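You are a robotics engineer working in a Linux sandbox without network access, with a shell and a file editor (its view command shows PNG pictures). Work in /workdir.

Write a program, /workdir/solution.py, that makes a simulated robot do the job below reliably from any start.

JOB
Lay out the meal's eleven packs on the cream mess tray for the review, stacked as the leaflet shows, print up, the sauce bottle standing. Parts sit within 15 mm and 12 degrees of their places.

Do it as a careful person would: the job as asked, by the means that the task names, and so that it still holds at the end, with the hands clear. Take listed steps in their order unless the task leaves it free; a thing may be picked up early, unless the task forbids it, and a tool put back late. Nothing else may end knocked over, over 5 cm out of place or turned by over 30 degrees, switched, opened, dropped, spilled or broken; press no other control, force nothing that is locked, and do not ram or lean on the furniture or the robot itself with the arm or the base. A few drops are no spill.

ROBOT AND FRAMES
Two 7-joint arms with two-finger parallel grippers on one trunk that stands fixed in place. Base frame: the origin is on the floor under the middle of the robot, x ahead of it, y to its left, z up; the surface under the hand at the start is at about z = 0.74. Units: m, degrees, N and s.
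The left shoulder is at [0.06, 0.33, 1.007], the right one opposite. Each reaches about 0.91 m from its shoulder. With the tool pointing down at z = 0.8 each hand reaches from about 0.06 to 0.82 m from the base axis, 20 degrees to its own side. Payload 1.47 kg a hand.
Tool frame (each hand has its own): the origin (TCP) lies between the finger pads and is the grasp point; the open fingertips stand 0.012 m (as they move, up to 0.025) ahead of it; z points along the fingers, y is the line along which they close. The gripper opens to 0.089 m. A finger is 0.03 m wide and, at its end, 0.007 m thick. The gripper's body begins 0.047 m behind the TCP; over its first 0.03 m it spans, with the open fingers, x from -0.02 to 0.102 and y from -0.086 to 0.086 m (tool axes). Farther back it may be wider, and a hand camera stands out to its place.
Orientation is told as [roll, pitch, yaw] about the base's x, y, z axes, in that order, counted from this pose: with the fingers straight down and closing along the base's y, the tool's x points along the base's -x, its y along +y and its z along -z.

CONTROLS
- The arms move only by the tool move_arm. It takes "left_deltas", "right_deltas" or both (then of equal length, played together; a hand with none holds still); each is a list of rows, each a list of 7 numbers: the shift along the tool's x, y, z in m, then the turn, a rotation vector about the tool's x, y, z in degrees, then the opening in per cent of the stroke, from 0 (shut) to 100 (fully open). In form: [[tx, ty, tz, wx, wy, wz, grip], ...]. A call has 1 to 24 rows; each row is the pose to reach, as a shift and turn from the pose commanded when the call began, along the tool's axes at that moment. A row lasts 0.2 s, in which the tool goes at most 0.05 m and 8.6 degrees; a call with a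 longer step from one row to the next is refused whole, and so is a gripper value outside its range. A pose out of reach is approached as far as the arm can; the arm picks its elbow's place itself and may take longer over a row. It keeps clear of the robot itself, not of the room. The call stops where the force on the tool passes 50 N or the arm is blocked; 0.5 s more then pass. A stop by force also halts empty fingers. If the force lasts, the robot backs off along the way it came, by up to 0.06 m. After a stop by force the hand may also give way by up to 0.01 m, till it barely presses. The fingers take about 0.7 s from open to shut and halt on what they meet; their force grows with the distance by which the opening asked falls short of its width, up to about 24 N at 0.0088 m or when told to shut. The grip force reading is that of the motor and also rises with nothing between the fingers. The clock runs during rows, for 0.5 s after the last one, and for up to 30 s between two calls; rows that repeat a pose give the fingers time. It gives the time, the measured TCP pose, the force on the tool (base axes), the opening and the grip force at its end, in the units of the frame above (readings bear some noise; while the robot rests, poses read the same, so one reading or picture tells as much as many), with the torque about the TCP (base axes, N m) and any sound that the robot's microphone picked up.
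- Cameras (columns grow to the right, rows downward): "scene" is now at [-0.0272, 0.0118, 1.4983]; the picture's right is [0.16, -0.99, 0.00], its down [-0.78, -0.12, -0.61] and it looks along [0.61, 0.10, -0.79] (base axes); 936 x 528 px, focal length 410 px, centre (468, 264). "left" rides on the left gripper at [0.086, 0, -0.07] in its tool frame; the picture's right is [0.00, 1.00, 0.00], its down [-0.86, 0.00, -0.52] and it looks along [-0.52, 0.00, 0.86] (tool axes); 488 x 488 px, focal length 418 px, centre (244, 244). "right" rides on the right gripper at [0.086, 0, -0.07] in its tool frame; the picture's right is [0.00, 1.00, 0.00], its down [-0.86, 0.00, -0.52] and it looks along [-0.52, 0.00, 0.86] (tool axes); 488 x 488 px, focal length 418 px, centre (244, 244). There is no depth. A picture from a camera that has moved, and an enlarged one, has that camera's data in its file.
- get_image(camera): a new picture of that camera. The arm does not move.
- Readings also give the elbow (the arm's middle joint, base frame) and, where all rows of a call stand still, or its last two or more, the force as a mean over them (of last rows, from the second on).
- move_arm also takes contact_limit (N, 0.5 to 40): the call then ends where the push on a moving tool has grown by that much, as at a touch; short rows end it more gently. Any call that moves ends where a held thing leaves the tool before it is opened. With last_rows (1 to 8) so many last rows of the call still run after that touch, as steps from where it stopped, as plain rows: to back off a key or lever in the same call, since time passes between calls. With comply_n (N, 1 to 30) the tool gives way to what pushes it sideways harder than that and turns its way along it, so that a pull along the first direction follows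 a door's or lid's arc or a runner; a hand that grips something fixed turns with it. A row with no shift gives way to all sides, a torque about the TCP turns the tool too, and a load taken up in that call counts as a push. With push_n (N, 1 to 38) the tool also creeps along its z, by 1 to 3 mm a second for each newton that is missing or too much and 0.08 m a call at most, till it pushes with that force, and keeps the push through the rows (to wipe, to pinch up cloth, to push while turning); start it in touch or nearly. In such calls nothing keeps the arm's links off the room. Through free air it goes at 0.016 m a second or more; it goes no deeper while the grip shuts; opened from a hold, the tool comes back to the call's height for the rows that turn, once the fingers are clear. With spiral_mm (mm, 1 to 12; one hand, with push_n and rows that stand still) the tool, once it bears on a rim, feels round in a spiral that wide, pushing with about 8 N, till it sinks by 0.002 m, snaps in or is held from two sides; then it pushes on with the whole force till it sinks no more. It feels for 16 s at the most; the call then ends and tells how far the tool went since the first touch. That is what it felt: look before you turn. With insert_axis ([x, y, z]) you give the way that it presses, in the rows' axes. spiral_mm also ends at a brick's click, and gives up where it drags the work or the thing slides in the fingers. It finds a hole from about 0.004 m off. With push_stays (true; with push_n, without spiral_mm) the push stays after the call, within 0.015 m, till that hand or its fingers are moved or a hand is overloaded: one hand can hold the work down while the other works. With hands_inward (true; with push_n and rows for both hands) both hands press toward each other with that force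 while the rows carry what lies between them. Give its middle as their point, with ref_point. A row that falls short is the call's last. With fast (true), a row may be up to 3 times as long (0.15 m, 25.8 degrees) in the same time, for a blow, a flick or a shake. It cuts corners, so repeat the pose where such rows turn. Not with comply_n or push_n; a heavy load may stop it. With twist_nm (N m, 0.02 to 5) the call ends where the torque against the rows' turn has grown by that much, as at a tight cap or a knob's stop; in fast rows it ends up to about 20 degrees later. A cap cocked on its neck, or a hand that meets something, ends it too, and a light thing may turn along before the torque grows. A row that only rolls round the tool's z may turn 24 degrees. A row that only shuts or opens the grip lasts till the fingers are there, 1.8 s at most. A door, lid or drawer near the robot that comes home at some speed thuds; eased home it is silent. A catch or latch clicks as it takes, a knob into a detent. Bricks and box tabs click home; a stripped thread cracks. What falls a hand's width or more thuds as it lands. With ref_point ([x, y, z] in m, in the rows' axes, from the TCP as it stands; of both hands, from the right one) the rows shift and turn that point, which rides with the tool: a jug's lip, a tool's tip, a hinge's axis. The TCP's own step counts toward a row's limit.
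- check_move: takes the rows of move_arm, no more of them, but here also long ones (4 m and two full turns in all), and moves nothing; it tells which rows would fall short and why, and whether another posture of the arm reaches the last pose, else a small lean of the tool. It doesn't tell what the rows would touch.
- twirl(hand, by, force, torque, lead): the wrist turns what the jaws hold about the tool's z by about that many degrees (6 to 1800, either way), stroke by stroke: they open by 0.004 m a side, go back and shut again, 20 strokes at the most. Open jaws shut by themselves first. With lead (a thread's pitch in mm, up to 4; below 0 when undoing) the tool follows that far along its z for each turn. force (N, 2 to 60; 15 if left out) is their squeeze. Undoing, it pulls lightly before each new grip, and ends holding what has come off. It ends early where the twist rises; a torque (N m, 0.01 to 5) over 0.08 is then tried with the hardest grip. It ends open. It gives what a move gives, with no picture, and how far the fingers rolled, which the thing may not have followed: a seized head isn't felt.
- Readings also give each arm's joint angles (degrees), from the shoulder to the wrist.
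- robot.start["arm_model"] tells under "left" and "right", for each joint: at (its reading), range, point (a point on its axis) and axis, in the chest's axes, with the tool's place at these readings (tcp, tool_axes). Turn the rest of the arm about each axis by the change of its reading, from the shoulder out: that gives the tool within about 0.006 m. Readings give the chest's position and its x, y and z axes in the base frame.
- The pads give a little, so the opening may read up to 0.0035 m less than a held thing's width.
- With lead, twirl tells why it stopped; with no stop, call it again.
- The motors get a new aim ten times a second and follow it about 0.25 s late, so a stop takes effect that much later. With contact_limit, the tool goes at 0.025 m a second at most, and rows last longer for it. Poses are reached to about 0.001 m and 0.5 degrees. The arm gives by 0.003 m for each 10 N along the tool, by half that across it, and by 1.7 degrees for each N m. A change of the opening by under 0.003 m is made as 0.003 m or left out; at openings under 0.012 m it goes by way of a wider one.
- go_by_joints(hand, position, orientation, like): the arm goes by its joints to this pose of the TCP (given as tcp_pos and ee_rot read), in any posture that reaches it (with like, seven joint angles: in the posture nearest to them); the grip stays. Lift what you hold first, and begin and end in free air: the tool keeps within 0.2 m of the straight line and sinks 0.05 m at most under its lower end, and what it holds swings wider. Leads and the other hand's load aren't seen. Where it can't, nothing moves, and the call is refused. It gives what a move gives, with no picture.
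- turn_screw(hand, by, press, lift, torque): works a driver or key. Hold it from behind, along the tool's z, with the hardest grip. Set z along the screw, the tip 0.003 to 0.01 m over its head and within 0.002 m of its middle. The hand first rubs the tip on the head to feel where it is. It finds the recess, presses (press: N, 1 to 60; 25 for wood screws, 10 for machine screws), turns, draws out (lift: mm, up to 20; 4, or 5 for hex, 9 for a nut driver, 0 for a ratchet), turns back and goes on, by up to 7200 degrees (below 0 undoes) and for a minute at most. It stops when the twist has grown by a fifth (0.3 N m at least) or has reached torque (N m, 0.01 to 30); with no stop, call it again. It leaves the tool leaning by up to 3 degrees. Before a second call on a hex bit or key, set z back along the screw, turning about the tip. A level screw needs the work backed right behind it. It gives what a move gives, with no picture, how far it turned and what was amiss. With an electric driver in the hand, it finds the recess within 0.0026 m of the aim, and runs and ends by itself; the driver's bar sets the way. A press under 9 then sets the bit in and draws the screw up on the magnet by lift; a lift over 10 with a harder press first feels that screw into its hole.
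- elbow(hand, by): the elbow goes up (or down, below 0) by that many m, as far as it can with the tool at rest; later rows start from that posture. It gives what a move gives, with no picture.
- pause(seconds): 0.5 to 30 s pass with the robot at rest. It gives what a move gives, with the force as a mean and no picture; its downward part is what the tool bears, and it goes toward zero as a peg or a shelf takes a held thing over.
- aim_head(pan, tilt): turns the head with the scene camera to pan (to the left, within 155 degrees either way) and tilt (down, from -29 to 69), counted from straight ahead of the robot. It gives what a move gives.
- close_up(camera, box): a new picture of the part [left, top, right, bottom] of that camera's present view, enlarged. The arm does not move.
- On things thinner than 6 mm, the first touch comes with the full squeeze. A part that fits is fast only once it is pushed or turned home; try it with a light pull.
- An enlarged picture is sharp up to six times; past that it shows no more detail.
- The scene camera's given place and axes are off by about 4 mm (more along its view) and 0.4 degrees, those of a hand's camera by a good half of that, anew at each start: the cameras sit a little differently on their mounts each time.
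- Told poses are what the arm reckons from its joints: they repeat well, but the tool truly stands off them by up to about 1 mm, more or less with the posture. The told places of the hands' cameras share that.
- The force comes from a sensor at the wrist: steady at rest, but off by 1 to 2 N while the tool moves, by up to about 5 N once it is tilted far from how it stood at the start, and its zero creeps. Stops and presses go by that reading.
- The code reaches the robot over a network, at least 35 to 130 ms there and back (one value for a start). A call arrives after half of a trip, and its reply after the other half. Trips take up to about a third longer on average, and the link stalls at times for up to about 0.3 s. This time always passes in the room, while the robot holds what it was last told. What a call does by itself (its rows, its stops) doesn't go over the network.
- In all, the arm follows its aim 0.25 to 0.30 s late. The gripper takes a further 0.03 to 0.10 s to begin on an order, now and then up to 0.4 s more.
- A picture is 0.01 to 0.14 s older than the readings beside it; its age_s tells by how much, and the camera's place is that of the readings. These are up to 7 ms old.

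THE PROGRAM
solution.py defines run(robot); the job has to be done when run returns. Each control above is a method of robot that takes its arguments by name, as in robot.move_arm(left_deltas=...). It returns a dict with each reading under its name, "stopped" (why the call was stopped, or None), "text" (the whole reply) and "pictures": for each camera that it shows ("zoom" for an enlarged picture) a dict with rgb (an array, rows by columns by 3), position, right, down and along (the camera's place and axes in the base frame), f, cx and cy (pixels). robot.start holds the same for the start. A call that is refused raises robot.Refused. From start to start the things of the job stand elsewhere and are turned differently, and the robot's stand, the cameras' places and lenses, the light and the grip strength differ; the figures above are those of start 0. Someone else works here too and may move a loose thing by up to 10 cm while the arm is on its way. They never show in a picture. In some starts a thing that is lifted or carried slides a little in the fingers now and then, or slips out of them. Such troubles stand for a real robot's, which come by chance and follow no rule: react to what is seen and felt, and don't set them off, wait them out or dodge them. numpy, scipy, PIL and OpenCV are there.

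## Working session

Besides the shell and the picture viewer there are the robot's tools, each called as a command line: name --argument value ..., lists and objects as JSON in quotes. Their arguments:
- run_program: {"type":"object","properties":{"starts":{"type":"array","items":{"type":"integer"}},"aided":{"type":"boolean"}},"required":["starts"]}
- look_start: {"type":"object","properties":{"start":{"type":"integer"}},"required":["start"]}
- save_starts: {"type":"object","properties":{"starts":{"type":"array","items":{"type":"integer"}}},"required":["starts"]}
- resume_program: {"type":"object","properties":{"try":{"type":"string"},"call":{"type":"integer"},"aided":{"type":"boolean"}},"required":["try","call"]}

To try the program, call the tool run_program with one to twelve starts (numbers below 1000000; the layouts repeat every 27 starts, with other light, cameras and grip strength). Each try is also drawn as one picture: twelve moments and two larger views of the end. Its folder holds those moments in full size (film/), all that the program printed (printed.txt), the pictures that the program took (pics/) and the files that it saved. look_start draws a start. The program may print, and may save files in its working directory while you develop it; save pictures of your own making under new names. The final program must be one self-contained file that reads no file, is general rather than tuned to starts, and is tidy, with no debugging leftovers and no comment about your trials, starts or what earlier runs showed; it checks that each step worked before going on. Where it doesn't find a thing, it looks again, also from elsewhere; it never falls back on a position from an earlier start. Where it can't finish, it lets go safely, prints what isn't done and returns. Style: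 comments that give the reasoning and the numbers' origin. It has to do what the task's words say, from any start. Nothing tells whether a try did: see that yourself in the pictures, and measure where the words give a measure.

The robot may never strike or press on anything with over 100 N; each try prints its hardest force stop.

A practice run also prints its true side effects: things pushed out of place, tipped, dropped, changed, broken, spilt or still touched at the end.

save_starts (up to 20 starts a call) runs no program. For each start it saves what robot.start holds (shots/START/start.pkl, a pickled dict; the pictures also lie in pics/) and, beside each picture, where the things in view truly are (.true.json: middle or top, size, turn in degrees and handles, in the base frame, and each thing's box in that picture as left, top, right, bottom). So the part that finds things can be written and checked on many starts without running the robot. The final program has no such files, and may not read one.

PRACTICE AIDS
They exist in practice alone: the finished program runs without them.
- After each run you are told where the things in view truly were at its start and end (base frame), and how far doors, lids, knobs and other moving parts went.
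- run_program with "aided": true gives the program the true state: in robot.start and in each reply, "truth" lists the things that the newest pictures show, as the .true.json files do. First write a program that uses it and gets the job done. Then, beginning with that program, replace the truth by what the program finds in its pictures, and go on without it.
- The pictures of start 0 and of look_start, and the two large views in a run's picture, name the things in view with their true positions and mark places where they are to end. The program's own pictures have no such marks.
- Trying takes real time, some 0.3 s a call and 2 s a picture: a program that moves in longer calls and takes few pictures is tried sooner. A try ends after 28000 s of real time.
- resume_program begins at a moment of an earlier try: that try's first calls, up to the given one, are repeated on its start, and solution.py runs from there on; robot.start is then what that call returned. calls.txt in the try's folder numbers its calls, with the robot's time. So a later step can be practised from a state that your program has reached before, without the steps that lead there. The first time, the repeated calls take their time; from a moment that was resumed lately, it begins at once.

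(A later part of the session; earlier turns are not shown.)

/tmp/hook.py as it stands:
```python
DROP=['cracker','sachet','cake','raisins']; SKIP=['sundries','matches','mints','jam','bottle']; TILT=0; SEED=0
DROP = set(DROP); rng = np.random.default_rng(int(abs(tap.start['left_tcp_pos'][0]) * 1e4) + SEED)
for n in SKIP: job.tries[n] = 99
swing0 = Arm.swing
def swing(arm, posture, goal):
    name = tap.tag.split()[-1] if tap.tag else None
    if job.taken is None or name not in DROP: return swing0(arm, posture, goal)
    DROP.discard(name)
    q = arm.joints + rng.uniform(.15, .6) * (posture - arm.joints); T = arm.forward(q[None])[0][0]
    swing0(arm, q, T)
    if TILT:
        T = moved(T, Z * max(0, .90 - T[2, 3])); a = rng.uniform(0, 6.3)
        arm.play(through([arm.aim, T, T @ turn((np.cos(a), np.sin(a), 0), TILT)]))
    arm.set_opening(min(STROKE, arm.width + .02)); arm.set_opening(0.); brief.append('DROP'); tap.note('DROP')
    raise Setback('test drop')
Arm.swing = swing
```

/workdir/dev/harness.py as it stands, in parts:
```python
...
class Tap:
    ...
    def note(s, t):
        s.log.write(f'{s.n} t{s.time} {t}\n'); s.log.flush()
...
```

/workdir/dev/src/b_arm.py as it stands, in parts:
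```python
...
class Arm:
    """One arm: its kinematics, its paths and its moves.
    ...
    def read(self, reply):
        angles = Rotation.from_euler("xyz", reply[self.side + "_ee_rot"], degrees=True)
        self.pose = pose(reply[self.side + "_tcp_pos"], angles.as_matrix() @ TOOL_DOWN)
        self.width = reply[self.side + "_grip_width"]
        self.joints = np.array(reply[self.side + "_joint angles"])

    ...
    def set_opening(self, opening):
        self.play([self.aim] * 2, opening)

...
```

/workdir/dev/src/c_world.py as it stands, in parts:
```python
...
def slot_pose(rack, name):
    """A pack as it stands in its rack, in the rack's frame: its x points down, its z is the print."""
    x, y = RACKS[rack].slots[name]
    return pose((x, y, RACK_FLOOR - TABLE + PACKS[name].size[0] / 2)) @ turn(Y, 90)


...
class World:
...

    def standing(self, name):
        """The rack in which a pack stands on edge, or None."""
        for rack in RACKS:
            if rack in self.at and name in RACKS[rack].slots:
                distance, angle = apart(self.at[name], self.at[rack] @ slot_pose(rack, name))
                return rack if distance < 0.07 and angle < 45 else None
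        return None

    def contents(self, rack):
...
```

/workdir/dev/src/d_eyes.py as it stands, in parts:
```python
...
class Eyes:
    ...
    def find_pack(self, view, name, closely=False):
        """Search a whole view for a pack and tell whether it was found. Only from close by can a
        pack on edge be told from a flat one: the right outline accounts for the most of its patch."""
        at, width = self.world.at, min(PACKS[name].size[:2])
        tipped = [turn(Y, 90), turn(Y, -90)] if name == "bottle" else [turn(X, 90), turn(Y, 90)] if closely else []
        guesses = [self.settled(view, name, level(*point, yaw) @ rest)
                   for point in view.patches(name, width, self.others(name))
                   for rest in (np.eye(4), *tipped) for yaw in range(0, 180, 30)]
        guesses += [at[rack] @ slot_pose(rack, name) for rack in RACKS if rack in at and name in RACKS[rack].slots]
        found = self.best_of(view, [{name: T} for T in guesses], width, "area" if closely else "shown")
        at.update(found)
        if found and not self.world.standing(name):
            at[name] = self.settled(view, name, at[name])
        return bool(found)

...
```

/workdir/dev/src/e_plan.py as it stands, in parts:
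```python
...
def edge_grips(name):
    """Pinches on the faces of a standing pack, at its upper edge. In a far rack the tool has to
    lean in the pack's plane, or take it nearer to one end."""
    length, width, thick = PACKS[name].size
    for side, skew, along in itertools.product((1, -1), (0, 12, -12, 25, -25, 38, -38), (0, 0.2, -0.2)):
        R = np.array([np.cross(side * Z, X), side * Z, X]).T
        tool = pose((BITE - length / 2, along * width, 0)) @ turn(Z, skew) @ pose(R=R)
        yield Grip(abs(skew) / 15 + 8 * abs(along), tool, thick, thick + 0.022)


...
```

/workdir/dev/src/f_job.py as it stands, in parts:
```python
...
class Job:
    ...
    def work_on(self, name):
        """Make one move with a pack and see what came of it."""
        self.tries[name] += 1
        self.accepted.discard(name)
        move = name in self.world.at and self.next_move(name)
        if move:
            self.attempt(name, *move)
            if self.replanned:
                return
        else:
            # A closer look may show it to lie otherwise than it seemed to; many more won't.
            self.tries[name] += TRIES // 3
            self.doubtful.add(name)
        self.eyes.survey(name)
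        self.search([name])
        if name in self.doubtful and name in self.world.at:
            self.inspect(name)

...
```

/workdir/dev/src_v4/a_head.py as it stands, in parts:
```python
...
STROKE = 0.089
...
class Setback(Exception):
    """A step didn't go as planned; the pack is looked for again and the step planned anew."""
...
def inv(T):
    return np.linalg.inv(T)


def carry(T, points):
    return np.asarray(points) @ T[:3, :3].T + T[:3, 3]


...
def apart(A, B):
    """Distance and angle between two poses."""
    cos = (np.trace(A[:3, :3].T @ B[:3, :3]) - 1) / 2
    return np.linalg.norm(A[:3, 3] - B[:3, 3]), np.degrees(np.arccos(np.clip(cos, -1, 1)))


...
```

View /workdir/runs/023_start141/film.png

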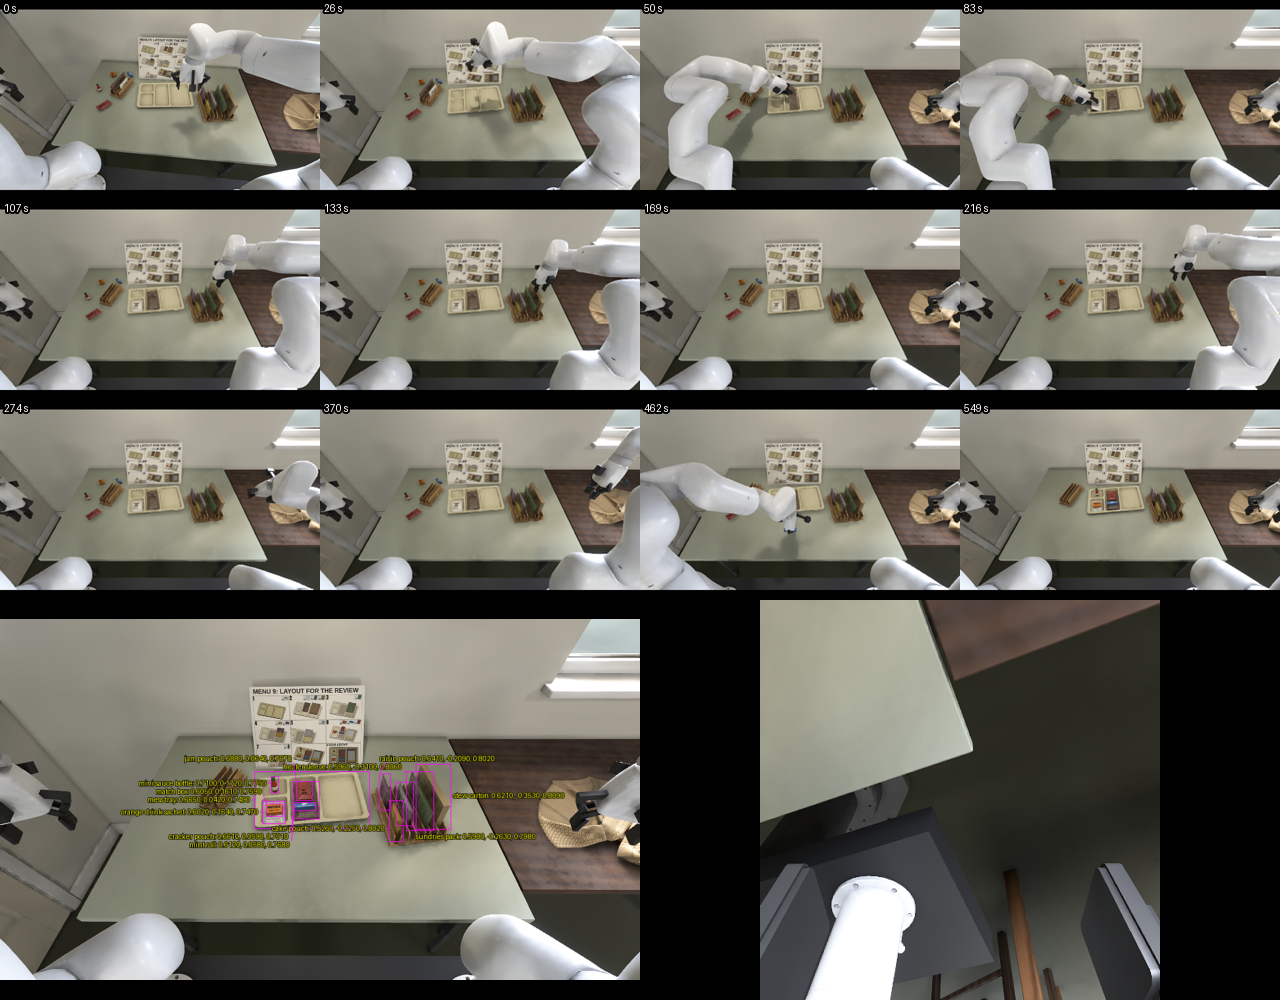

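```bash
cd /workdir/runs; for d in 019_* 020_* 021_* 022_* 023_*; do n=$(grep -n "lay stew" $d/log.txt | head -1 | cut -d: -f1); [ -z "$n" ] && continue; echo "$d $(sed -n ${n}p $d/log.txt | cut -d' ' -f5-) | $(tail -n +$n $d/log.txt | grep -A1 -m1 'move . 2  -> .*w0.02[0-2]' | tail -1 | grep -o 'F\[.*\] w[0-9.]*') | $(tail -n +$n $d/log.txt | grep -m1 RESULT | cut -d' ' -f3-)"; done; python3 - <<'EOF'
import pickle
for s in ['0']:
    import glob
    f=sorted(glob.glob('/workdir/runs/023_start141/*'))
    print(f)
EOF
```

```text
019_start81 right cost 2.0 grip 1.7 width 0.021 | F[-0.1, 0.0, -2.4] w0.0208 | RESULT stew(-4 3/1) true (-5 1 -0/0)
019_start83 right cost 0.1 grip 0.0 width 0.021 | F[0.0, 0.4, -2.7] w0.0208 | RESULT stew(2 2/1) true (1 2 -0/0)
019_start84 right cost 0.8 grip 0.8 width 0.021 | F[0.2, -0.2, -2.6] w0.0207 | RESULT stew(-3 1/0) true (-3 0 -0/0)
019_start88 right cost 0.1 grip 0.0 width 0.021 | F[0.2, 0.5, -3.3] w0.0208 | RESULT stew(3 -1/0) true (2 -1 -0/0)
019_start91 right cost 0.0 grip 0.0 width 0.021 | F[-0.3, -0.2, -2.3] w0.0208 | RESULT stew(-2 2/0) true (-3 1 -0/0)
019_start93 right cost 0.1 grip 0.0 width 0.021 | F[-0.4, -0.3, -2.5] w0.0207 | RESULT stew(-6 -1/1) true (-3 -0 -0/1)
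019_start94 right cost 1.0 grip 0.0 width 0.021 | F[0.1, 0.1, -2.4] w0.0208 | RESULT stew(-3 2/0) true (-2 -1 -0/1)
019_start96 right cost 0.8 grip 0.0 width 0.021 | F[0.1, 0.2, -2.3] w0.0207 | RESULT stew(1 -3/1) true (1 -2 -0/1)
020_start102 right cost 1.0 grip 0.0 width 0.021 | F[0.1, -0.6, -3.0] w0.0208 | RESULT stew(-2 3/0) true (-1 3 -0/1)
020_start103 right cost 0.3 grip 0.0 width 0.021 | F[-0.5, 0.5, -2.0] w0.0208 | RESULT stew(2 1/0) true (-1 -1 -0/0)
020_start104 right cost 0.0 grip 0.0 width 0.021 | F[-0.1, -0.2, -2.7] w0.0209 | RESULT stew(-0 1/0) true (-1 1 -0/1)
020_start105 right cost 0.1 grip 0.0 width 0.021 | F[0.1, 0.2, -2.6] w0.0209 | RESULT stew(2 2/1) true (-4 1 -0/1)
020_start106 right cost 1.0 grip 0.0 width 0.021 | F[-0.1, 0.1, -2.4] w0.0208 | RESULT stew(-0 3/0) true (0 -1 -0/0)
020_start107 right cost 1.0 grip 0.0 width 0.021 | F[-0.3, 0.2, -2.4] w0.0208 | RESULT stew(2 1/0) true (2 -1 -0/0)
020_start121 right cost 1.1 grip 0.0 width 0.021 | F[-0.1, -0.2, -2.8] w0.0208 | RESULT stew(-1 4/0) true (-1 2 -0/0)
020_start97 right cost 0.2 grip 0.0 width 0.021 | F[0.1, -0.4, -3.0] w0.0208 | RESULT stew(-2 1/1) true (-4 2 -0/0)
020_start98 right cost 2.0 grip 0.0 width 0.021 | F[0.3, 0.0, -2.4] w0.0207 | RESULT stew(-5 1/0) true (-7 -3 -0/0)
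020_start99 right cost 0.0 grip 0.0 width 0.021 | F[-0.1, -0.2, -2.8] w0.0207 | RESULT stew(5 4/1) true (3 2 -0/0)
022_start29 right cost 0.3 grip 0.0 width 0.021 | F[0.4, -0.1, -2.6] w0.0209 | RESULT stew(-102 444/90) true (-96 439 56/90)
022_start31 right cost 0.2 grip 0.0 width 0.021 | F[0.3, -0.3, -2.7] w0.0208 | RESULT stew(5 0/0) true (1 -2 -0/0)
022_start32 right cost 0.1 grip 0.0 width 0.021 | F[0.0, -0.3, -2.1] w0.0208 | RESULT stew(-2 3/0) true (2 2 -0/1)
022_start33 right cost 2.2 grip 1.6 width 0.021 | F[0.3, 0.1, -2.4] w0.0208 | RESULT stew(5 4/2) true (4 3 -0/1)
022_start35 right cost 0.3 grip 0.0 width 0.021 | F[-0.2, 0.2, -2.8] w0.0209 | RESULT stew(-1 0/1) true (1 -1 -0/0)
023_start135 right cost 2.0 grip 1.7 width 0.021 | F[0.1, 0.5, -2.7] w0.0208 | RESULT stew(-4 0/1) true (-3 -0 -0/1)
023_start136 right cost 0.0 grip 0.0 width 0.021 | F[-0.2, 0.0, -3.1] w0.0208 | RESULT stew(-6 -2/0) true (-5 0 -0/0)
023_start137 right cost 0.1 grip 0.0 width 0.021 | F[0.0, -0.2, -2.4] w0.0208 | RESULT stew(-6 0/0) true (-4 0 -0/0)
023_start138 right cost 0.8 grip 0.8 width 0.021 | F[0.2, 0.1, -2.9] w0.0209 | RESULT stew(-3 -2/1) true (-5 -1 -0/0)
023_start139 right cost 0.2 grip 0.0 width 0.021 | F[0.2, -0.5, -2.2] w0.0208 | RESULT stew(2 -1/1) true (-3 -1 -0/0)
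023_start140 right cost 0.1 grip 0.0 width 0.021 | F[0.3, 0.3, -2.9] w0.0209 | RESULT stew(-1 4/1) true (4 4 -0/1)
023_start141 right cost 2.1 grip 1.6 width 0.021 | F[-0.3, 0.0, 0.1] w0.0 | RESULT stew(281 -86/90) true (283 -85 56/90)
023_start142 right cost 0.1 grip 0.0 width 0.021 | F[0.1, 0.1, -2.8] w0.0207 | RESULT stew(1 6/0) true (0 3 -0/0)
023_start143 right cost 0.3 grip 0.0 width 0.021 | F[-0.3, 0.4, -2.1] w0.0208 | RESULT stew(-8 3/1) true (-4 3 -0/1)
023_start144 right cost 3.2 grip 2.4 width 0.021 | F[-0.2, -0.4, -2.9] w0.0207 | RESULT stew(-2 -2/2) true (1 -2 -0/2)
023_start145 right cost 0.0 grip 0.0 width 0.021 | F[0.0, 0.0, -2.9] w0.0208 | RESULT stew(-1 2/1) true (-2 4 -0/0)
023_start146 right cost 0.1 grip 0.0 width 0.021 | F[0.1, -0.2, -2.3] w0.0207 | RESULT stew(2 -6/1) true (2 -4 -0/0)
['/workdir/runs/023_start141/calls.txt', '/workdir/runs/023_start141/film', '/workdir/runs/023_start141/film.png', '/workdir/runs/023_start141/log.txt', '/workdir/runs/023_start141/pics', '/workdir/runs/023_start141/printed.txt', '/workdir/runs/023_start141/shots.pkl', '/workdir/runs/023_start141/solution.py']
```

```bash
cd /workdir/runs; grep -h -B0 "held thing left" 0{19,20,23}_*/log.txt | grep -v SETBACK | cut -c1-150; sed -n '50,58p' 023_start141/calls.txt | cut -c1-300; for d in 023_start137 023_start140 023_start143 023_start145 023_start136; do echo == $d; grep -B8 -A4 SETBACK $d/log.txt | cut -c1-200; done
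```

```text
186 t347.7   move l 1  -> [0.7784, 0.4699, 0.8216] [0.2, 14.9, -128.2] F[-0.1, -0.8, 0.9] w0.0 j [-8, 55, -1, 62, -12, 52, 50] stopped in row 1 (left 
--
54 t105.8   move r 5  -> [0.6352, -0.3514, 0.9151] [0.0, 0.0, -171.8] F[-0.3, 0.0, 0.1] w0.0 j [-3, 23, 1, 96, 0, 62, -10] stopped in row 5 (right han
55 t106.6   move r 4  -> [0.6343, -0.3513, 0.9261] [0.0, -0.1, -171.8] F[-0.6, 0.1, -0.1] w0.0 j [-3, 22, 1, 95, 0, 63, -10] stopped in row 1 (right h
--
262 t482.8   move l 3  -> [0.5845, -0.0221, 0.7993] [0.0, 0.0, 89.3] F[-0.9, 0.7, 0.0] w0.0 j [33, 42, 1, 85, -1, 53, -56] stopped in row 3 (left hand
50 97.3 s get_image
51 100.7 s move_arm
52 102.2 s move_arm
53 103.7 s move_arm
54 105.8 s move_arm
55 106.6 s move_arm
56 109.3 s go_by_joints
57 109.5 s close_up
58 113.3 s move_arm
== 023_start137
201 t361.6   move l 4  -> [0.4861, 0.0462, 0.8464] [0.1, -0.1, -167.0] F[0.3, 0.3, 0.1] w0.0288 j [33, 17, 1, 117, 0, 46, 47]  
202 t363.4   swing l -> [0.5013, 0.3614, 0.9606] [0.1, -0.1, -163.6] w0.0288 j [-3, -5, -1, 123, 0, 61, 12] off 1 
203 t365.8   swing l -> [0.3208, 0.5592, 1.0402] [0.1, -0.1, -159.9] w0.0288 j [-40, -26, -1, 130, 0, 76, -21] off 2 
204 t365.8 RESULT mints(-3 2/1) true (-0 1 0/0)
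204 t365.8 set_down jam left cost 2.2 grip 1.8 width 0.050
205 t369.1   move l 2  -> [0.32, 0.5604, 1.04] [0.2, -0.1, -159.9] F[0.2, 0.4, 0.2] w0.0701 j [-40, -26, -1, 129, 0, 76, -21]  
206 t371.2   swing l -> [0.592, 0.5167, 0.9934] [-12.2, 9.3, -138.0] w0.0701 j [-13, 15, -1, 95, -16, 68, 35] off 1 
207 t373.1   swing l -> [0.7762, 0.25, 0.8245] [-0.2, 28.0, -117.7] w0.0701 j [14, 56, 0, 60, -32, 61, 91] off 0 
208 t373.1 SETBACK it has been moved
209 t375.5   swing l -> [0.5912, 0.5182, 0.9933] [-11.6, 9.3, -137.9] w0.0701 j [-13, 15, -1, 95, -16, 68, 35] off 1 
210 t378.4   swing l -> [0.3206, 0.5595, 1.0398] [0.1, -0.1, -159.7] w0.0701 j [-40, -26, -1, 130, 0, 76, -21] off 2 
210 t378.4 set_down jam left cost 7.4 grip 5.3 width 0.050
211 t380.6   move l 2  -> [0.3198, 0.5595, 1.04] [0.1, -0.1, -159.8] F[0.2, 0.2, 0.1] w0.0701 j [-40, -26, -1, 130, 0, 76, -21]  
212 t383.6   swing l -> [0.5787, 0.5199, 0.9962] [-23.3, 14.7, -139.7] w0.0701 j [-10, 14, 0, 98, -29, 71, 44] off 0 
213 t386.5   swing l -> [0.77, 0.2181, 0.8533] [-0.1, 50.0, -121.1] w0.0701 j [23, 54, -1, 66, -56, 64, 109] off 2 
214 t387.7   move l 2  -> [0.8044, 0.2121, 0.812] [-0.2, 50.0, -121.1] F[-0.5, -0.8, 0.7] w0.0701 j [22, 69, -2, 47, -54, 66, 104]  
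216 t389.5   move l 5 {'contact_limit': 4} -> [0.8216, 0.2089, 0.8126] [0.0, 49.7, -121.0] F[-0.7, -0.6, 1.0] w0.0701 j [22, 84, -2, 20, -49, 74, 95]  
216 t389.5 SETBACK the arm fell short
217 t391.0   move l 4  -> [0.8036, 0.1791, 0.8564] [-0.1, 49.8, -121.1] F[-0.8, -0.8, 0.8] w0.0701 j [28, 71, -11, 37, -41, 71, 97]  
218 t392.1   move l 2  -> [0.7692, 0.1857, 0.857] [0.1, 49.9, -121.0] F[-0.5, -0.8, 1.0] w0.0701 j [31, 57, -12, 62, -45, 64, 105]  
219 t395.0   swing l -> [0.5881, 0.5132, 0.9923] [-19.1, 12.7, -137.3] w0.0701 j [-3, 16, -9, 96, -22, 70, 42] off 3 
220 t397.0   swing l -> [0.3198, 0.5601, 1.0397] [0.3, 0.1, -160.0] w0.0701 j [-40, -26, -2, 130, 0, 76, -21] off 2 
== 023_start140
240 t441.1   swing l -> [0.3196, 0.56, 1.0398] [0.2, 0.0, -160.2] w0.0289 j [-40, -26, -2, 130, -1, 76, -21] off 2 
241 t441.1 RESULT mints(-4 1/2) true (-1 1 0/1)
241 t441.1 set_down jam left cost 1.1 grip 1.1 width 0.050
242 t444.2   move l 2  -> [0.3202, 0.5598, 1.04] [0.1, -0.1, -160.0] F[-0.1, -0.1, 0.1] w0.0699 j [-40, -26, -2, 130, -1, 76, -21]  
243 t446.2   swing l -> [0.5574, 0.5371, 0.985] [-6.4, 6.0, -138.7] w0.0699 j [-19, 10, -1, 103, -9, 64, 26] off 0 
244 t448.0   swing l -> [0.744, 0.3476, 0.827] [-0.2, 14.9, -119.7] w0.0699 j [1, 46, 2, 76, -18, 53, 73] off 1 
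246 t451.0   move l 4 {'contact_limit': 4} -> [0.7494, 0.3583, 0.784] [0.0, 14.9, -119.0] F[0.5, -0.6, -0.6] w0.0699 j [1, 51, 1, 74, -18, 49, 73]  
247 t452.5   move l 4 {'contact_limit': 3.0} -> [0.7497, 0.358, 0.7776] [0.0, 14.9, -119.0] F[0.0, -0.7, -0.7] w0.0699 j [1, 52, 1, 74, -18, 49, 74] stopped in row 4 (left hand): the force on the tool
247 t452.5 SETBACK the fingers met something
248 t454.0   move l 4  -> [0.7437, 0.3477, 0.8354] [0.0, 14.9, -119.0] F[-0.1, -0.7, -1.1] w0.0699 j [2, 45, 1, 75, -17, 54, 73]  
249 t456.6   swing l -> [0.5571, 0.5362, 0.9883] [-6.2, 5.8, -138.5] w0.0699 j [-20, 10, 1, 102, -9, 65, 26] off 1 
250 t458.3   swing l -> [0.32, 0.5595, 1.0404] [-0.1, 0.1, -160.0] w0.0699 j [-40, -26, -1, 130, -1, 76, -21] off 2 
251 t458.3 RESULT jam(-190 -357/35) true (-185 -358 -19/33)
== 023_start143
223 t419.0   move l 2  -> [0.362, 0.1473, 0.7653] [0.2, 40.0, 75.2] F[-0.6, 0.8, -0.4] w0.0888 j [5, 10, 8, 149, 64, 44, -148]  
224 t420.5   move l 4  -> [0.3699, 0.1755, 0.8147] [0.1, 40.0, 75.2] F[-0.5, 0.7, -0.4] w0.0888 j [2, 1, 5, 149, 54, 52, -141]  
225 t423.8   swing l -> [0.3193, 0.5601, 1.0399] [0.1, 0.1, -160.1] w0.0888 j [-40, -26, -2, 130, -1, 76, -21] off 2 
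226 t423.8 RESULT mints(-222 243/28) true (-226 245 -19/28)
226 t423.8 set_down mints right cost 0.3 grip 0.3 width 0.018
227 t427.0   move r 2  -> [0.3199, -0.5597, 1.0396] [0.1, -0.1, 160.0] F[0.0, 0.0, 0.0] w0.038 j [-40, -26, -1, 130, -1, 76, -21]  
228 t429.8   swing r -> [0.5274, -0.2649, 0.9625] [0.2, -0.1, 155.8] w0.038 j [4, 1, 4, 117, 0, 63, 32] off 5 
229 t431.7   swing r -> [0.3653, 0.146, 0.8278] [0.0, -0.2, 151.9] w0.038 j [57, 27, 1, 104, 0, 49, 86] off 1 
230 t431.7 SETBACK it has been moved
231 t433.9   swing r -> [0.5267, -0.2671, 0.9624] [0.2, 0.0, 155.6] w0.038 j [10, 1, -2, 117, 0, 62, 32] off 3 
232 t436.6   swing r -> [0.3207, -0.5599, 1.0404] [0.0, -0.2, 160.1] w0.038 j [-40, -26, -1, 129, -1, 76, -21] off 2 
232 t436.6 set_down mints right cost 0.3 grip 0.3 width 0.018
233 t438.2   move r 2  -> [0.3206, -0.5599, 1.0404] [0.0, -0.2, 160.1] F[0.0, 0.1, -0.1] w0.038 j [-40, -26, -1, 129, -1, 76, -21]  
--
252 t470.0   swing l -> [0.4768, 0.2239, 0.8249] [-0.1, 0.1, 169.2] w0.0696 j [7, 6, 7, 136, -1, 38, 4] off 7 
254 t473.1   move l 4 {'contact_limit': 4} -> [0.4808, 0.2297, 0.7799] [-0.1, 0.0, 168.1] F[-0.7, 0.7, -0.3] w0.0696 j [14, 12, 0, 137, 0, 31, 2]  
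255 t474.5   move l 4 {'contact_limit': 3.0} -> [0.4808, 0.2296, 0.7653] [-0.1, 0.0, 168.1] F[-0.8, 0.9, -0.1] w0.0696 j [14, 15, 0, 137, 0, 28, 2]  
257 t476.8   move l 2  -> [0.4807, 0.2296, 0.7658] [0.0, 0.1, 168.1] F[-1.6, 1.1, 2.4] w0.0452 j [14, 15, 0, 137, 0, 28, 2]  
258 t478.0   move l 3  -> [0.4805, 0.23, 0.7952] [-0.1, 0.1, 168.1] F[-1.0, 0.8, -0.5] w0.0452 j [14, 10, 0, 137, 0, 33, 2]  
259 t479.1   move l 1  -> [0.4799, 0.23, 0.815] [-0.1, 0.1, 168.1] F[-0.9, 0.9, -0.4] w0.0452 j [14, 7, 0, 136, 0, 36, 2]  
260 t481.1   swing l -> [0.5849, -0.023, 0.8436] [-0.1, -0.2, 89.3] w0.0452 j [33, 39, 1, 83, -1, 59, -56] off 1 
262 t482.8   move l 3  -> [0.5845, -0.0221, 0.7993] [0.0, 0.0, 89.3] F[-0.9, 0.7, 0.0] w0.0 j [33, 42, 1, 85, -1, 53, -56] stopped in row 3 (left hand): the held thing left the tool; the commanded pos
262 t482.8 SETBACK stopped in row 3 (left hand): the held thing left the tool; the commanded pose is now the measured one
263 t484.3   move l 4  -> [0.5841, -0.0221, 0.8589] [0.0, 0.1, 89.3] F[-0.7, 0.7, -0.5] w0.0 j [33, 37, 2, 82, -1, 60, -56]  
264 t486.0   swing l -> [0.5629, 0.3645, 0.9913] [-0.5, -0.2, 144.4] w0.0 j [-3, 6, 0, 106, 0, 68, -39] off 1 
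265 t488.3   swing l -> [0.3206, 0.5597, 1.0398] [0.1, 0.1, -160.0] w0.0 j [-40, -26, -1, 130, 0, 76, -21] off 2 
266 t488.3 RESULT jam(-3 3/2) true (-5 2 0/1)
== 023_start145
173 t315.1   move r 4 {'push_n': 4} -> [0.4519, 0.1115, 0.8188] [0.1, 0.2, -130.3] F[1.1, -0.7, 4.0] w0.0563 j [47, 32, 2, 98, -1, 50, 0]  
174 t316.6   move r 4  -> [0.4505, 0.1107, 0.8761] [0.0, 0.1, -130.4] F[0.2, 0.1, -0.3] w0.056 j [47, 28, 2, 95, -1, 57, 0]  
175 t319.1   swing r -> [0.5386, -0.3003, 0.99] [0.7, -0.2, -165.1] w0.056 j [6, 1, -3, 112, -1, 67, -11] off 4 
176 t320.8   swing r -> [0.3201, -0.5587, 1.04] [-0.3, 0.0, 160.2] w0.056 j [-40, -26, -1, 130, 0, 76, -21] off 2 
177 t320.8 RESULT sundries(-1 -0/0) true (1 1 0/0)
177 t320.8 set_down matches left cost 0.8 grip 0.6 width 0.036
178 t323.5   move l 2  -> [0.3207, 0.5605, 1.0396] [-0.1, 0.3, -160.1] F[0.3, 0.0, -0.1] w0.056 j [-40, -26, -1, 130, -1, 76, -21]  
179 t325.8   swing l -> [0.4919, 0.3502, 0.8261] [-0.1, 0.0, -126.2] w0.056 j [-9, 6, 6, 136, -1, 39, 52] off 6 
180 t325.8 SETBACK it has been moved
181 t328.6   swing l -> [0.3201, 0.5606, 1.0402] [0.1, 0.2, -159.8] w0.056 j [-40, -26, -1, 130, 0, 76, -21] off 2 
181 t328.6 set_down matches left cost 0.8 grip 0.6 width 0.036
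182 t330.3   move l 2  -> [0.3202, 0.5606, 1.0401] [0.1, 0.2, -159.8] F[0.3, 0.3, 0.0] w0.056 j [-40, -26, -1, 130, 0, 76, -21]  
183 t332.7   swing l -> [0.4524, 0.3027, 0.8269] [-0.3, 0.1, -128.3] w0.056 j [-2, 0, 6, 143, 0, 37, 56] off 6 
== 023_start136
177 t334.8   move l 2  -> [0.3203, 0.5604, 1.0401] [-0.2, -0.1, -160.1] F[0.2, -1.1, 0.5] w0.0559 j [-40, -26, -1, 130, -1, 76, -21]  
178 t336.7   swing l -> [0.5658, 0.5801, 0.9935] [-5.4, 6.3, -143.4] w0.0559 j [-26, 13, 2, 97, -8, 64, 16] off 2 
179 t338.5   swing l -> [0.7734, 0.451, 0.828] [-0.1, 14.7, -128.3] w0.0559 j [-7, 52, 0, 65, -13, 53, 52] off 1 
181 t341.6   move l 4 {'contact_limit': 4} -> [0.7784, 0.4702, 0.7849] [0.0, 14.8, -128.2] F[-0.1, -1.1, 0.4] w0.0559 j [-8, 58, -1, 62, -13, 50, 51]  
182 t343.1   move l 4 {'contact_limit': 3.0} -> [0.7785, 0.4697, 0.7696] [0.0, 14.7, -128.3] F[0.2, -1.1, 0.1] w0.0559 j [-8, 60, -1, 62, -13, 48, 51]  
184 t345.2   move l 2  -> [0.7785, 0.4697, 0.7701] [0.0, 14.8, -128.3] F[0.1, -1.0, 0.1] w0.0356 j [-8, 59, -1, 62, -13, 48, 51]  
185 t346.4   move l 3  -> [0.7782, 0.4699, 0.7994] [0.0, 14.7, -128.3] F[0.2, -1.0, -0.3] w0.0356 j [-8, 57, -1, 62, -12, 51, 50]  
186 t347.7   move l 1  -> [0.7784, 0.4699, 0.8216] [0.2, 14.9, -128.2] F[-0.1, -0.8, 0.9] w0.0 j [-8, 55, -1, 62, -12, 52, 50] stopped in row 1 (left hand): the held thing left the tool; the commanded
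186 t347.7 SETBACK stopped in row 1 (left hand): the held thing left the tool; the commanded pose is now the measured one
187 t349.3   move l 4  -> [0.7711, 0.4603, 0.8798] [0.2, 14.9, -128.2] F[-0.1, -1.3, 0.0] w0.0 j [-7, 49, -1, 63, -12, 58, 50]  
188 t350.9   swing l -> [0.5584, 0.5818, 1.0144] [-4.1, 6.4, -143.4] w0.0 j [-25, 11, 0, 96, -6, 67, 14] off 0 
189 t353.3   swing l -> [0.3207, 0.5603, 1.0398] [0.0, -0.3, -160.0] w0.0 j [-40, -25, -1, 129, -1, 76, -21] off 2 
190 t353.3 RESULT matches(1 -523/70) true (6 -530 -11/70)
```

```bash
cd /workdir/runs; ls -d */ | tr '\n' ' '; echo; for f in $(grep -l -E "held thing left|slipped out" 0{0,1}*/log.txt 020*/log.txt 2>/dev/null); do echo "== $f"; grep -B5 -A1 -E -m1 "held thing left|slipped out" $f | cut -c1-170; done; grep -l "held thing left" */printed.txt; cat ../dev/hook_drop.py
```

```text
003_start8/ 004_start0/ 005_start0/ 006_start0/ 007_start28/ 007_start29/ 007_start31/ 007_start35/ 007_start39/ 007_start46/ 007_start47/ 007_start50/ 008_start0/ 009_start0/ 010_start0/ 011_start0/ 012_start1/ 013_start1/ 013_start9/ 014_start1/ 015_start19/ 015_start5/ 015_start8/ 015_start9/ 016_start1/ 017_start32/ 017_start33/ 017_start38/ 017_start41/ 017_start58/ 017_start62/ 017_start73/ 017_start74/ 018_start32/ 018_start33/ 018_start38/ 018_start41/ 018_start58/ 018_start62/ 018_start73/ 018_start74/ 019_start81/ 019_start83/ 019_start84/ 019_start88/ 019_start91/ 019_start93/ 019_start94/ 019_start96/ 020_start102/ 020_start103/ 020_start104/ 020_start105/ 020_start106/ 020_start107/ 020_start121/ 020_start97/ 020_start98/ 020_start99/ 021_start1/ 021_start19/ 021_start28/ 021_start5/ 021_start8/ 021_start9/ 022_start29/ 022_start31/ 022_start32/ 022_start33/ 022_start35/ 023_start135/ 023_start136/ 023_start137/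 023_start138/ 023_start139/ 023_start140/ 023_start141/ 023_start142/ 023_start143/ 023_start144/ 023_start145/ 023_start146/ 
== 018_start32/log.txt
237 t387.3   move l 4 {'contact_limit': 4} -> [0.5574, 0.3211, 0.7826] [-0.1, -0.1, 114.2] F[0.3, -0.3, 0.6] w0.0384 j [0, 22, 1, 122, -1, 36, -64]  
238 t388.8   move l 4 {'contact_limit': 3.0} -> [0.557, 0.321, 0.7677] [-0.1, -0.1, 114.2] F[0.2, -0.4, 0.5] w0.0384 j [0, 24, 1, 122, -1, 34, -64]  
239 t390.2   move l 2  -> [0.5569, 0.321, 0.7678] [-0.1, -0.1, 114.2] F[0.3, -0.5, 0.6] w0.018 j [0, 24, 1, 122, -1, 34, -64]  
240 t391.4   move l 3  -> [0.5565, 0.3213, 0.7974] [0.0, -0.1, 114.2] F[0.1, -0.2, 0.2] w0.018 j [0, 20, 1, 122, -1, 38, -64]  
241 t392.3   move l 1  -> [0.5565, 0.3214, 0.8171] [-0.1, -0.1, 114.2] F[-0.1, -0.5, -0.2] w0.018 j [0, 17, 1, 122, -1, 41, -64]  
242 t393.8   swing l -> [0.5848, 0.2634, 0.876] [-0.5, 0.6, 130.3] w0.0 j [6, 16, 1, 112, 0, 51, -42] off 25 stopped (left hand): the held thing left the tool; the comman
242 t393.8 SETBACK stopped (left hand): the held thing left the tool; the commanded pose is now the measured one
== 018_start38/log.txt
315 t512.2   swing l -> [0.563, 0.5334, 0.9935] [-0.6, -0.6, 164.4] w0.0561 j [-22, 13, 0, 96, -1, 71, -37] off 1 
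316 t513.8   swing l -> [0.7423, 0.3626, 0.8265] [0.2, 0.0, 129.1] w0.0561 j [-3, 52, 0, 62, 0, 66, -54] off 1 
318 t516.6   move l 4 {'contact_limit': 4} -> [0.7417, 0.3626, 0.7818] [0.2, 0.1, 129.2] F[-0.3, 0.0, 0.3] w0.0561 j [-3, 55, 0, 64, 0, 61, -54]  
319 t518.0   move l 4 {'contact_limit': 3.0} -> [0.7422, 0.3628, 0.7671] [0.2, 0.1, 129.2] F[-0.2, -0.2, 0.5] w0.0561 j [-3, 57, 0, 64, 0, 59, -54]  
320 t519.5   move l 2  -> [0.7423, 0.3628, 0.7672] [0.2, 0.1, 129.2] F[-0.3, -0.1, 0.4] w0.0352 j [-3, 57, 0, 64, 0, 59, -54]  
321 t520.8   move l 3  -> [0.7419, 0.3627, 0.7967] [0.2, 0.1, 129.2] F[-0.1, -0.3, 0.0] w0.0 j [-3, 54, 0, 64, 0, 62, -54] stopped in row 3 (left hand): the held thing le
321 t520.8 SETBACK stopped in row 3 (left hand): the held thing left the tool; the commanded pose is now the measured one
018_start32/printed.txt
018_start38/printed.txt
022_start29/printed.txt
023_start136/printed.txt
023_start141/printed.txt
023_start143/printed.txt
DROP = set(DROP); rng = np.random.default_rng(int(abs(tap.start['left_tcp_pos'][0]) * 1e4) + SEED)
for n in SKIP: job.tries[n] = 99
swing0 = Arm.swing
def swing(arm, posture, goal):
    name = tap.tag.split()[-1] if tap.tag else None
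    if job.taken is None or name not in DROP: return swing0(arm, posture, goal)
    DROP.discard(name)
    q = arm.joints + rng.uniform(.15, .6) * (posture - arm.joints); T = arm.forward(q[None])[0][0]
    swing0(arm, q, T)
    if TILT:
        T = moved(T, Z * max(0, .90 - T[2, 3])); a = rng.uniform(0, 6.3)
        arm.play(through([arm.aim, T, T @ turn((np.cos(a), np.sin(a), 0), TILT)]))
    arm.set_opening(min(STROKE, arm.width + .02)); arm.set_opening(0.); brief.append('DROP'); tap.note('DROP')
    raise Setback('test drop')
Arm.swing = swing
```

```bash
cd /workdir/dev
python3 - <<'EOF'
def sub(f, a, b):
    p='src/'+f; s=open(p).read(); assert s.count(a)==1,(f,a,s.count(a)); open(p,'w').write(s.replace(a,b))
sub('c_world.py','''    def standing(self, name):
        """The rack in which a pack stands on edge, or None."""
        for rack in RACKS:
            if rack in self.at and name in RACKS[rack].slots:
                distance, angle = apart(self.at[name], self.at[rack] @ slot_pose(rack, name))
                return rack if distance < 0.07 and angle < 45 else None
        return None
''','''    def slots(self, name):
        """A pack's pose in its own slot, by rack; empty for a pack that has none."""
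        return {rack: self.at[rack] @ slot_pose(rack, name)
                for rack in RACKS if rack in self.at and name in RACKS[rack].slots}

    def standing(self, name):
        """The rack in which a pack stands on edge, or None. It may have slid along its slot."""
        for rack, slot in self.slots(name).items():
            off = np.abs(carry(inv(slot), self.at[name][:3, 3]))
            if (off < (0.01, 0.07, 0.02)).all() and apart(slot, self.at[name])[1] < 45:
                return rack
        return None
''')
sub('d_eyes.py','''        guesses += [at[rack] @ slot_pose(rack, name) for rack in RACKS if rack in at and name in RACKS[rack].slots]
''','''        # The rack counts as a solid block, but a pack on edge over its slot would have dropped in.
        for slot in self.world.slots(name).values():
            guesses = [T for T in guesses if T[2, 2] > 0.7 or abs(carry(inv(slot), T[:3, 3])[2]) > 0.02] + [slot]
''')
sub('f_job.py','''        if name in self.doubtful and name in self.world.at:
''','''        if name in self.doubtful and name in self.world.at and not self.world.standing(name):
''')
sub('e_plan.py','''    lean in the pack's plane, or take it nearer to one end."""''','''    lean in the pack's plane, or take it nearer to one end, where its weight twists it in the fingers."""''')
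sub('e_plan.py','abs(skew) / 15 + 8 * abs(along)','abs(skew) / 15 + 14 * abs(along)')
EOF
./build.sh final; export OMP_NUM_THREADS=1; (python3 t_dry.py 0 1 2 3 4 5 6 7 8 9 10 11 12 13 > /tmp/dry_a.txt 2>&1 &) ; python3 t_dry.py 14 15 16 17 18 19 20 21 22 23 24 25 26 > /tmp/dry_b.txt 2>&1; sleep 25; cat /tmp/dry_a.txt /tmp/dry_b.txt | grep -v "All eleven" | cut -c1-60; grep -c "All eleven" /tmp/dry_a.txt /tmp/dry_b.txt
```

```text
long lines []
1503 solution.py
0 cr:l0.0 sa:l0.0 st:r2.0 he:r2.0 ca:l0.1 ra:r0.0 su:r0.0 ma
1 cr:l0.1 sa:l0.1 st:r0.0 he:r0.0 ca:r0.0 ra:r0.0 su:r0.0 ma
2 cr:l0.2 sa:l0.1 st:r0.1 he:r0.2 ca:r0.1 ra:r0.0 su:r0.1 ma
3 cr:l0.1 sa:l0.1 st:r0.8 he:r0.8 ca:r0.0 ra:r1.4 su:r0.5 ma
4 cr:l0.0 sa:l0.1 st:r0.2 he:r0.2 ca:r0.2 ra:r0.2 su:r0.2 ma
5 cr:l0.2 sa:l0.3 st:r0.1 he:r0.1 ca:r0.1 ra:r0.1 su:r0.1 ma
6 cr:l0.0 sa:l0.0 st:r2.8 he:r2.6 ca:l1.9 ra:r0.3 su:r0.0 ma
7 cr:l0.2 sa:l0.1 st:r0.1 he:r0.1 ca:l0.0 ra:r0.2 su:r0.1 ma
8 cr:l0.1 sa:l0.5 st:r0.3 he:r0.9 ca:r0.1 ra:r0.1 su:r0.1 ma
9 cr:l0.0 sa:l0.3 st:r3.3 he:r2.2 ca:r1.0 ra:r0.0 su:r0.0 ma
10 cr:l0.0 sa:l0.0 st:r0.0 he:r0.0 ca:r0.4 ra:r0.0 su:r0.0 m
11 cr:l0.1 sa:l0.1 st:r0.1 he:r0.1 ca:r0.1 ra:r0.2 su:r0.1 m
14 cr:l0.1 sa:l0.1 st:r0.1 he:r0.1 ca:r0.1 ra:r0.9 su:r0.1 m
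15 cr:l0.2 sa:l0.1 st:r0.9 he:r0.9 ca:r0.1 ra:r1.2 su:r0.6 m
16 cr:l0.1 sa:l0.1 st:r0.2 he:r0.2 ca:r0.3 ra:r0.3 su:r0.3 m
17 cr:l0.0 sa:l0.0 st:r2.5 he:r2.0 ca:r0.4 ra:r0.8 su:r0.2 m
18 cr:l0.8 sa:l1.1 st:r0.0 he:r0.0 ca:r0.0 ra:r0.0 su:r0.0 m
19 cr:l1.0 sa:l0.9 st:r0.3 he:r0.4 ca:r0.1 ra:r1.0 su:r0.2 m
20 cr:l0.1 sa:l0.1 st:r0.1 he:r0.1 ca:r0.1 ra:r1.3 su:r0.1 m
21 cr:l0.0 sa:l0.5 st:r1.0 he:r1.0 ca:r0.3 ra:r0.0 su:r0.0 m
22 cr:l0.1 sa:l0.0 st:r0.3 he:r0.2 ca:l0.0 ra:r0.2 su:r0.2 m
23 cr:l0.0 sa:l0.0 st:r0.0 he:r0.0 ca:r0.8 ra:r0.1 su:r0.0 m
24 cr:l0.2 sa:l0.2 st:r0.1 he:r0.1 ca:r0.1 ra:r0.2 su:r0.1 m
25 cr:l0.0 sa:l1.0 st:r1.0 he:r1.0 ca:r1.0 ra:r0.0 su:r0.0 m
26 cr:l0.0 sa:l0.0 st:r1.0 he:r0.5 ca:r0.0 ra:r0.8 su:r0.0 m
/tmp/dry_a.txt:12
/tmp/dry_b.txt:13
```

```bash
cd /workdir/dev
python3 - <<'EOF'
def sub(f, a, b):
    p='src/'+f; s=open(p).read(); assert s.count(a)==1,(f,a,s.count(a)); open(p,'w').write(s.replace(a,b))
sub('c_world.py','(0.01, 0.07, 0.02)','(0.01, 0.07, 0.035)')
sub('d_eyes.py','''        # The rack counts as a solid block, but a pack on edge over its slot would have dropped in.
        for slot in self.world.slots(name).values():
            guesses = [T for T in guesses if T[2, 2] > 0.7 or abs(carry(inv(slot), T[:3, 3])[2]) > 0.02] + [slot]
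''','''        # These guesses take a rack for a solid block, but a pack on edge there is down in its slot.
        for slot in self.world.slots(name).values():
            guesses = [T for T in guesses if T[2, 2] > 0.7 or apart(T, slot)[0] > 0.12] + [slot]
''')
EOF
cat > hook_slip.py <<'EOF'
# PHASES: per start (by index of left tcp hash) a dict name -> phase
rng = np.random.default_rng(int(abs(tap.start['left_tcp_pos'][0]) * 1e4) + SEED)
todo = {n: rng.choice(PHASES) for n in DROP}
for n in SKIP: job.tries[n] = 99
def maybe(arm, phase):
    name = tap.tag.split()[-1] if tap.tag else None
    if job.taken is None or todo.get(name) != phase: return
    del todo[name]
    arm.set_opening(min(STROKE, arm.width + .006)); arm.set_opening(0.); brief.append('DROP-' + phase); tap.note('DROP ' + phase)
    if arm.width > .004: arm.set_opening(min(STROKE, arm.width + .03)); arm.set_opening(0.)
    raise Setback('x')
travel0, swing0, over0 = Arm.travel, Arm.swing, job.come_over
def travel(arm, *a):
    maybe(arm, 'lift'); return travel0(arm, *a)
def swing(arm, *a):
    maybe(arm, 'rise'); return swing0(arm, *a)
def over(name, arm, *a):
    maybe(arm, 'high'); over0(name, arm, *a); maybe(arm, 'low')
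Arm.travel, Arm.swing, job.come_over = travel, swing, over
EOF
(echo "DROP=['cracker','sachet','stew','heater','cake','raisins','sundries']; SKIP=['matches','mints','jam','bottle']; PHASES=['lift','lift','rise','high','low']; SEED=0"; cat hook_slip.py) > /tmp/hook.py; ./build.sh dev /tmp/hook.py
```

```text
1615 solution.py
```

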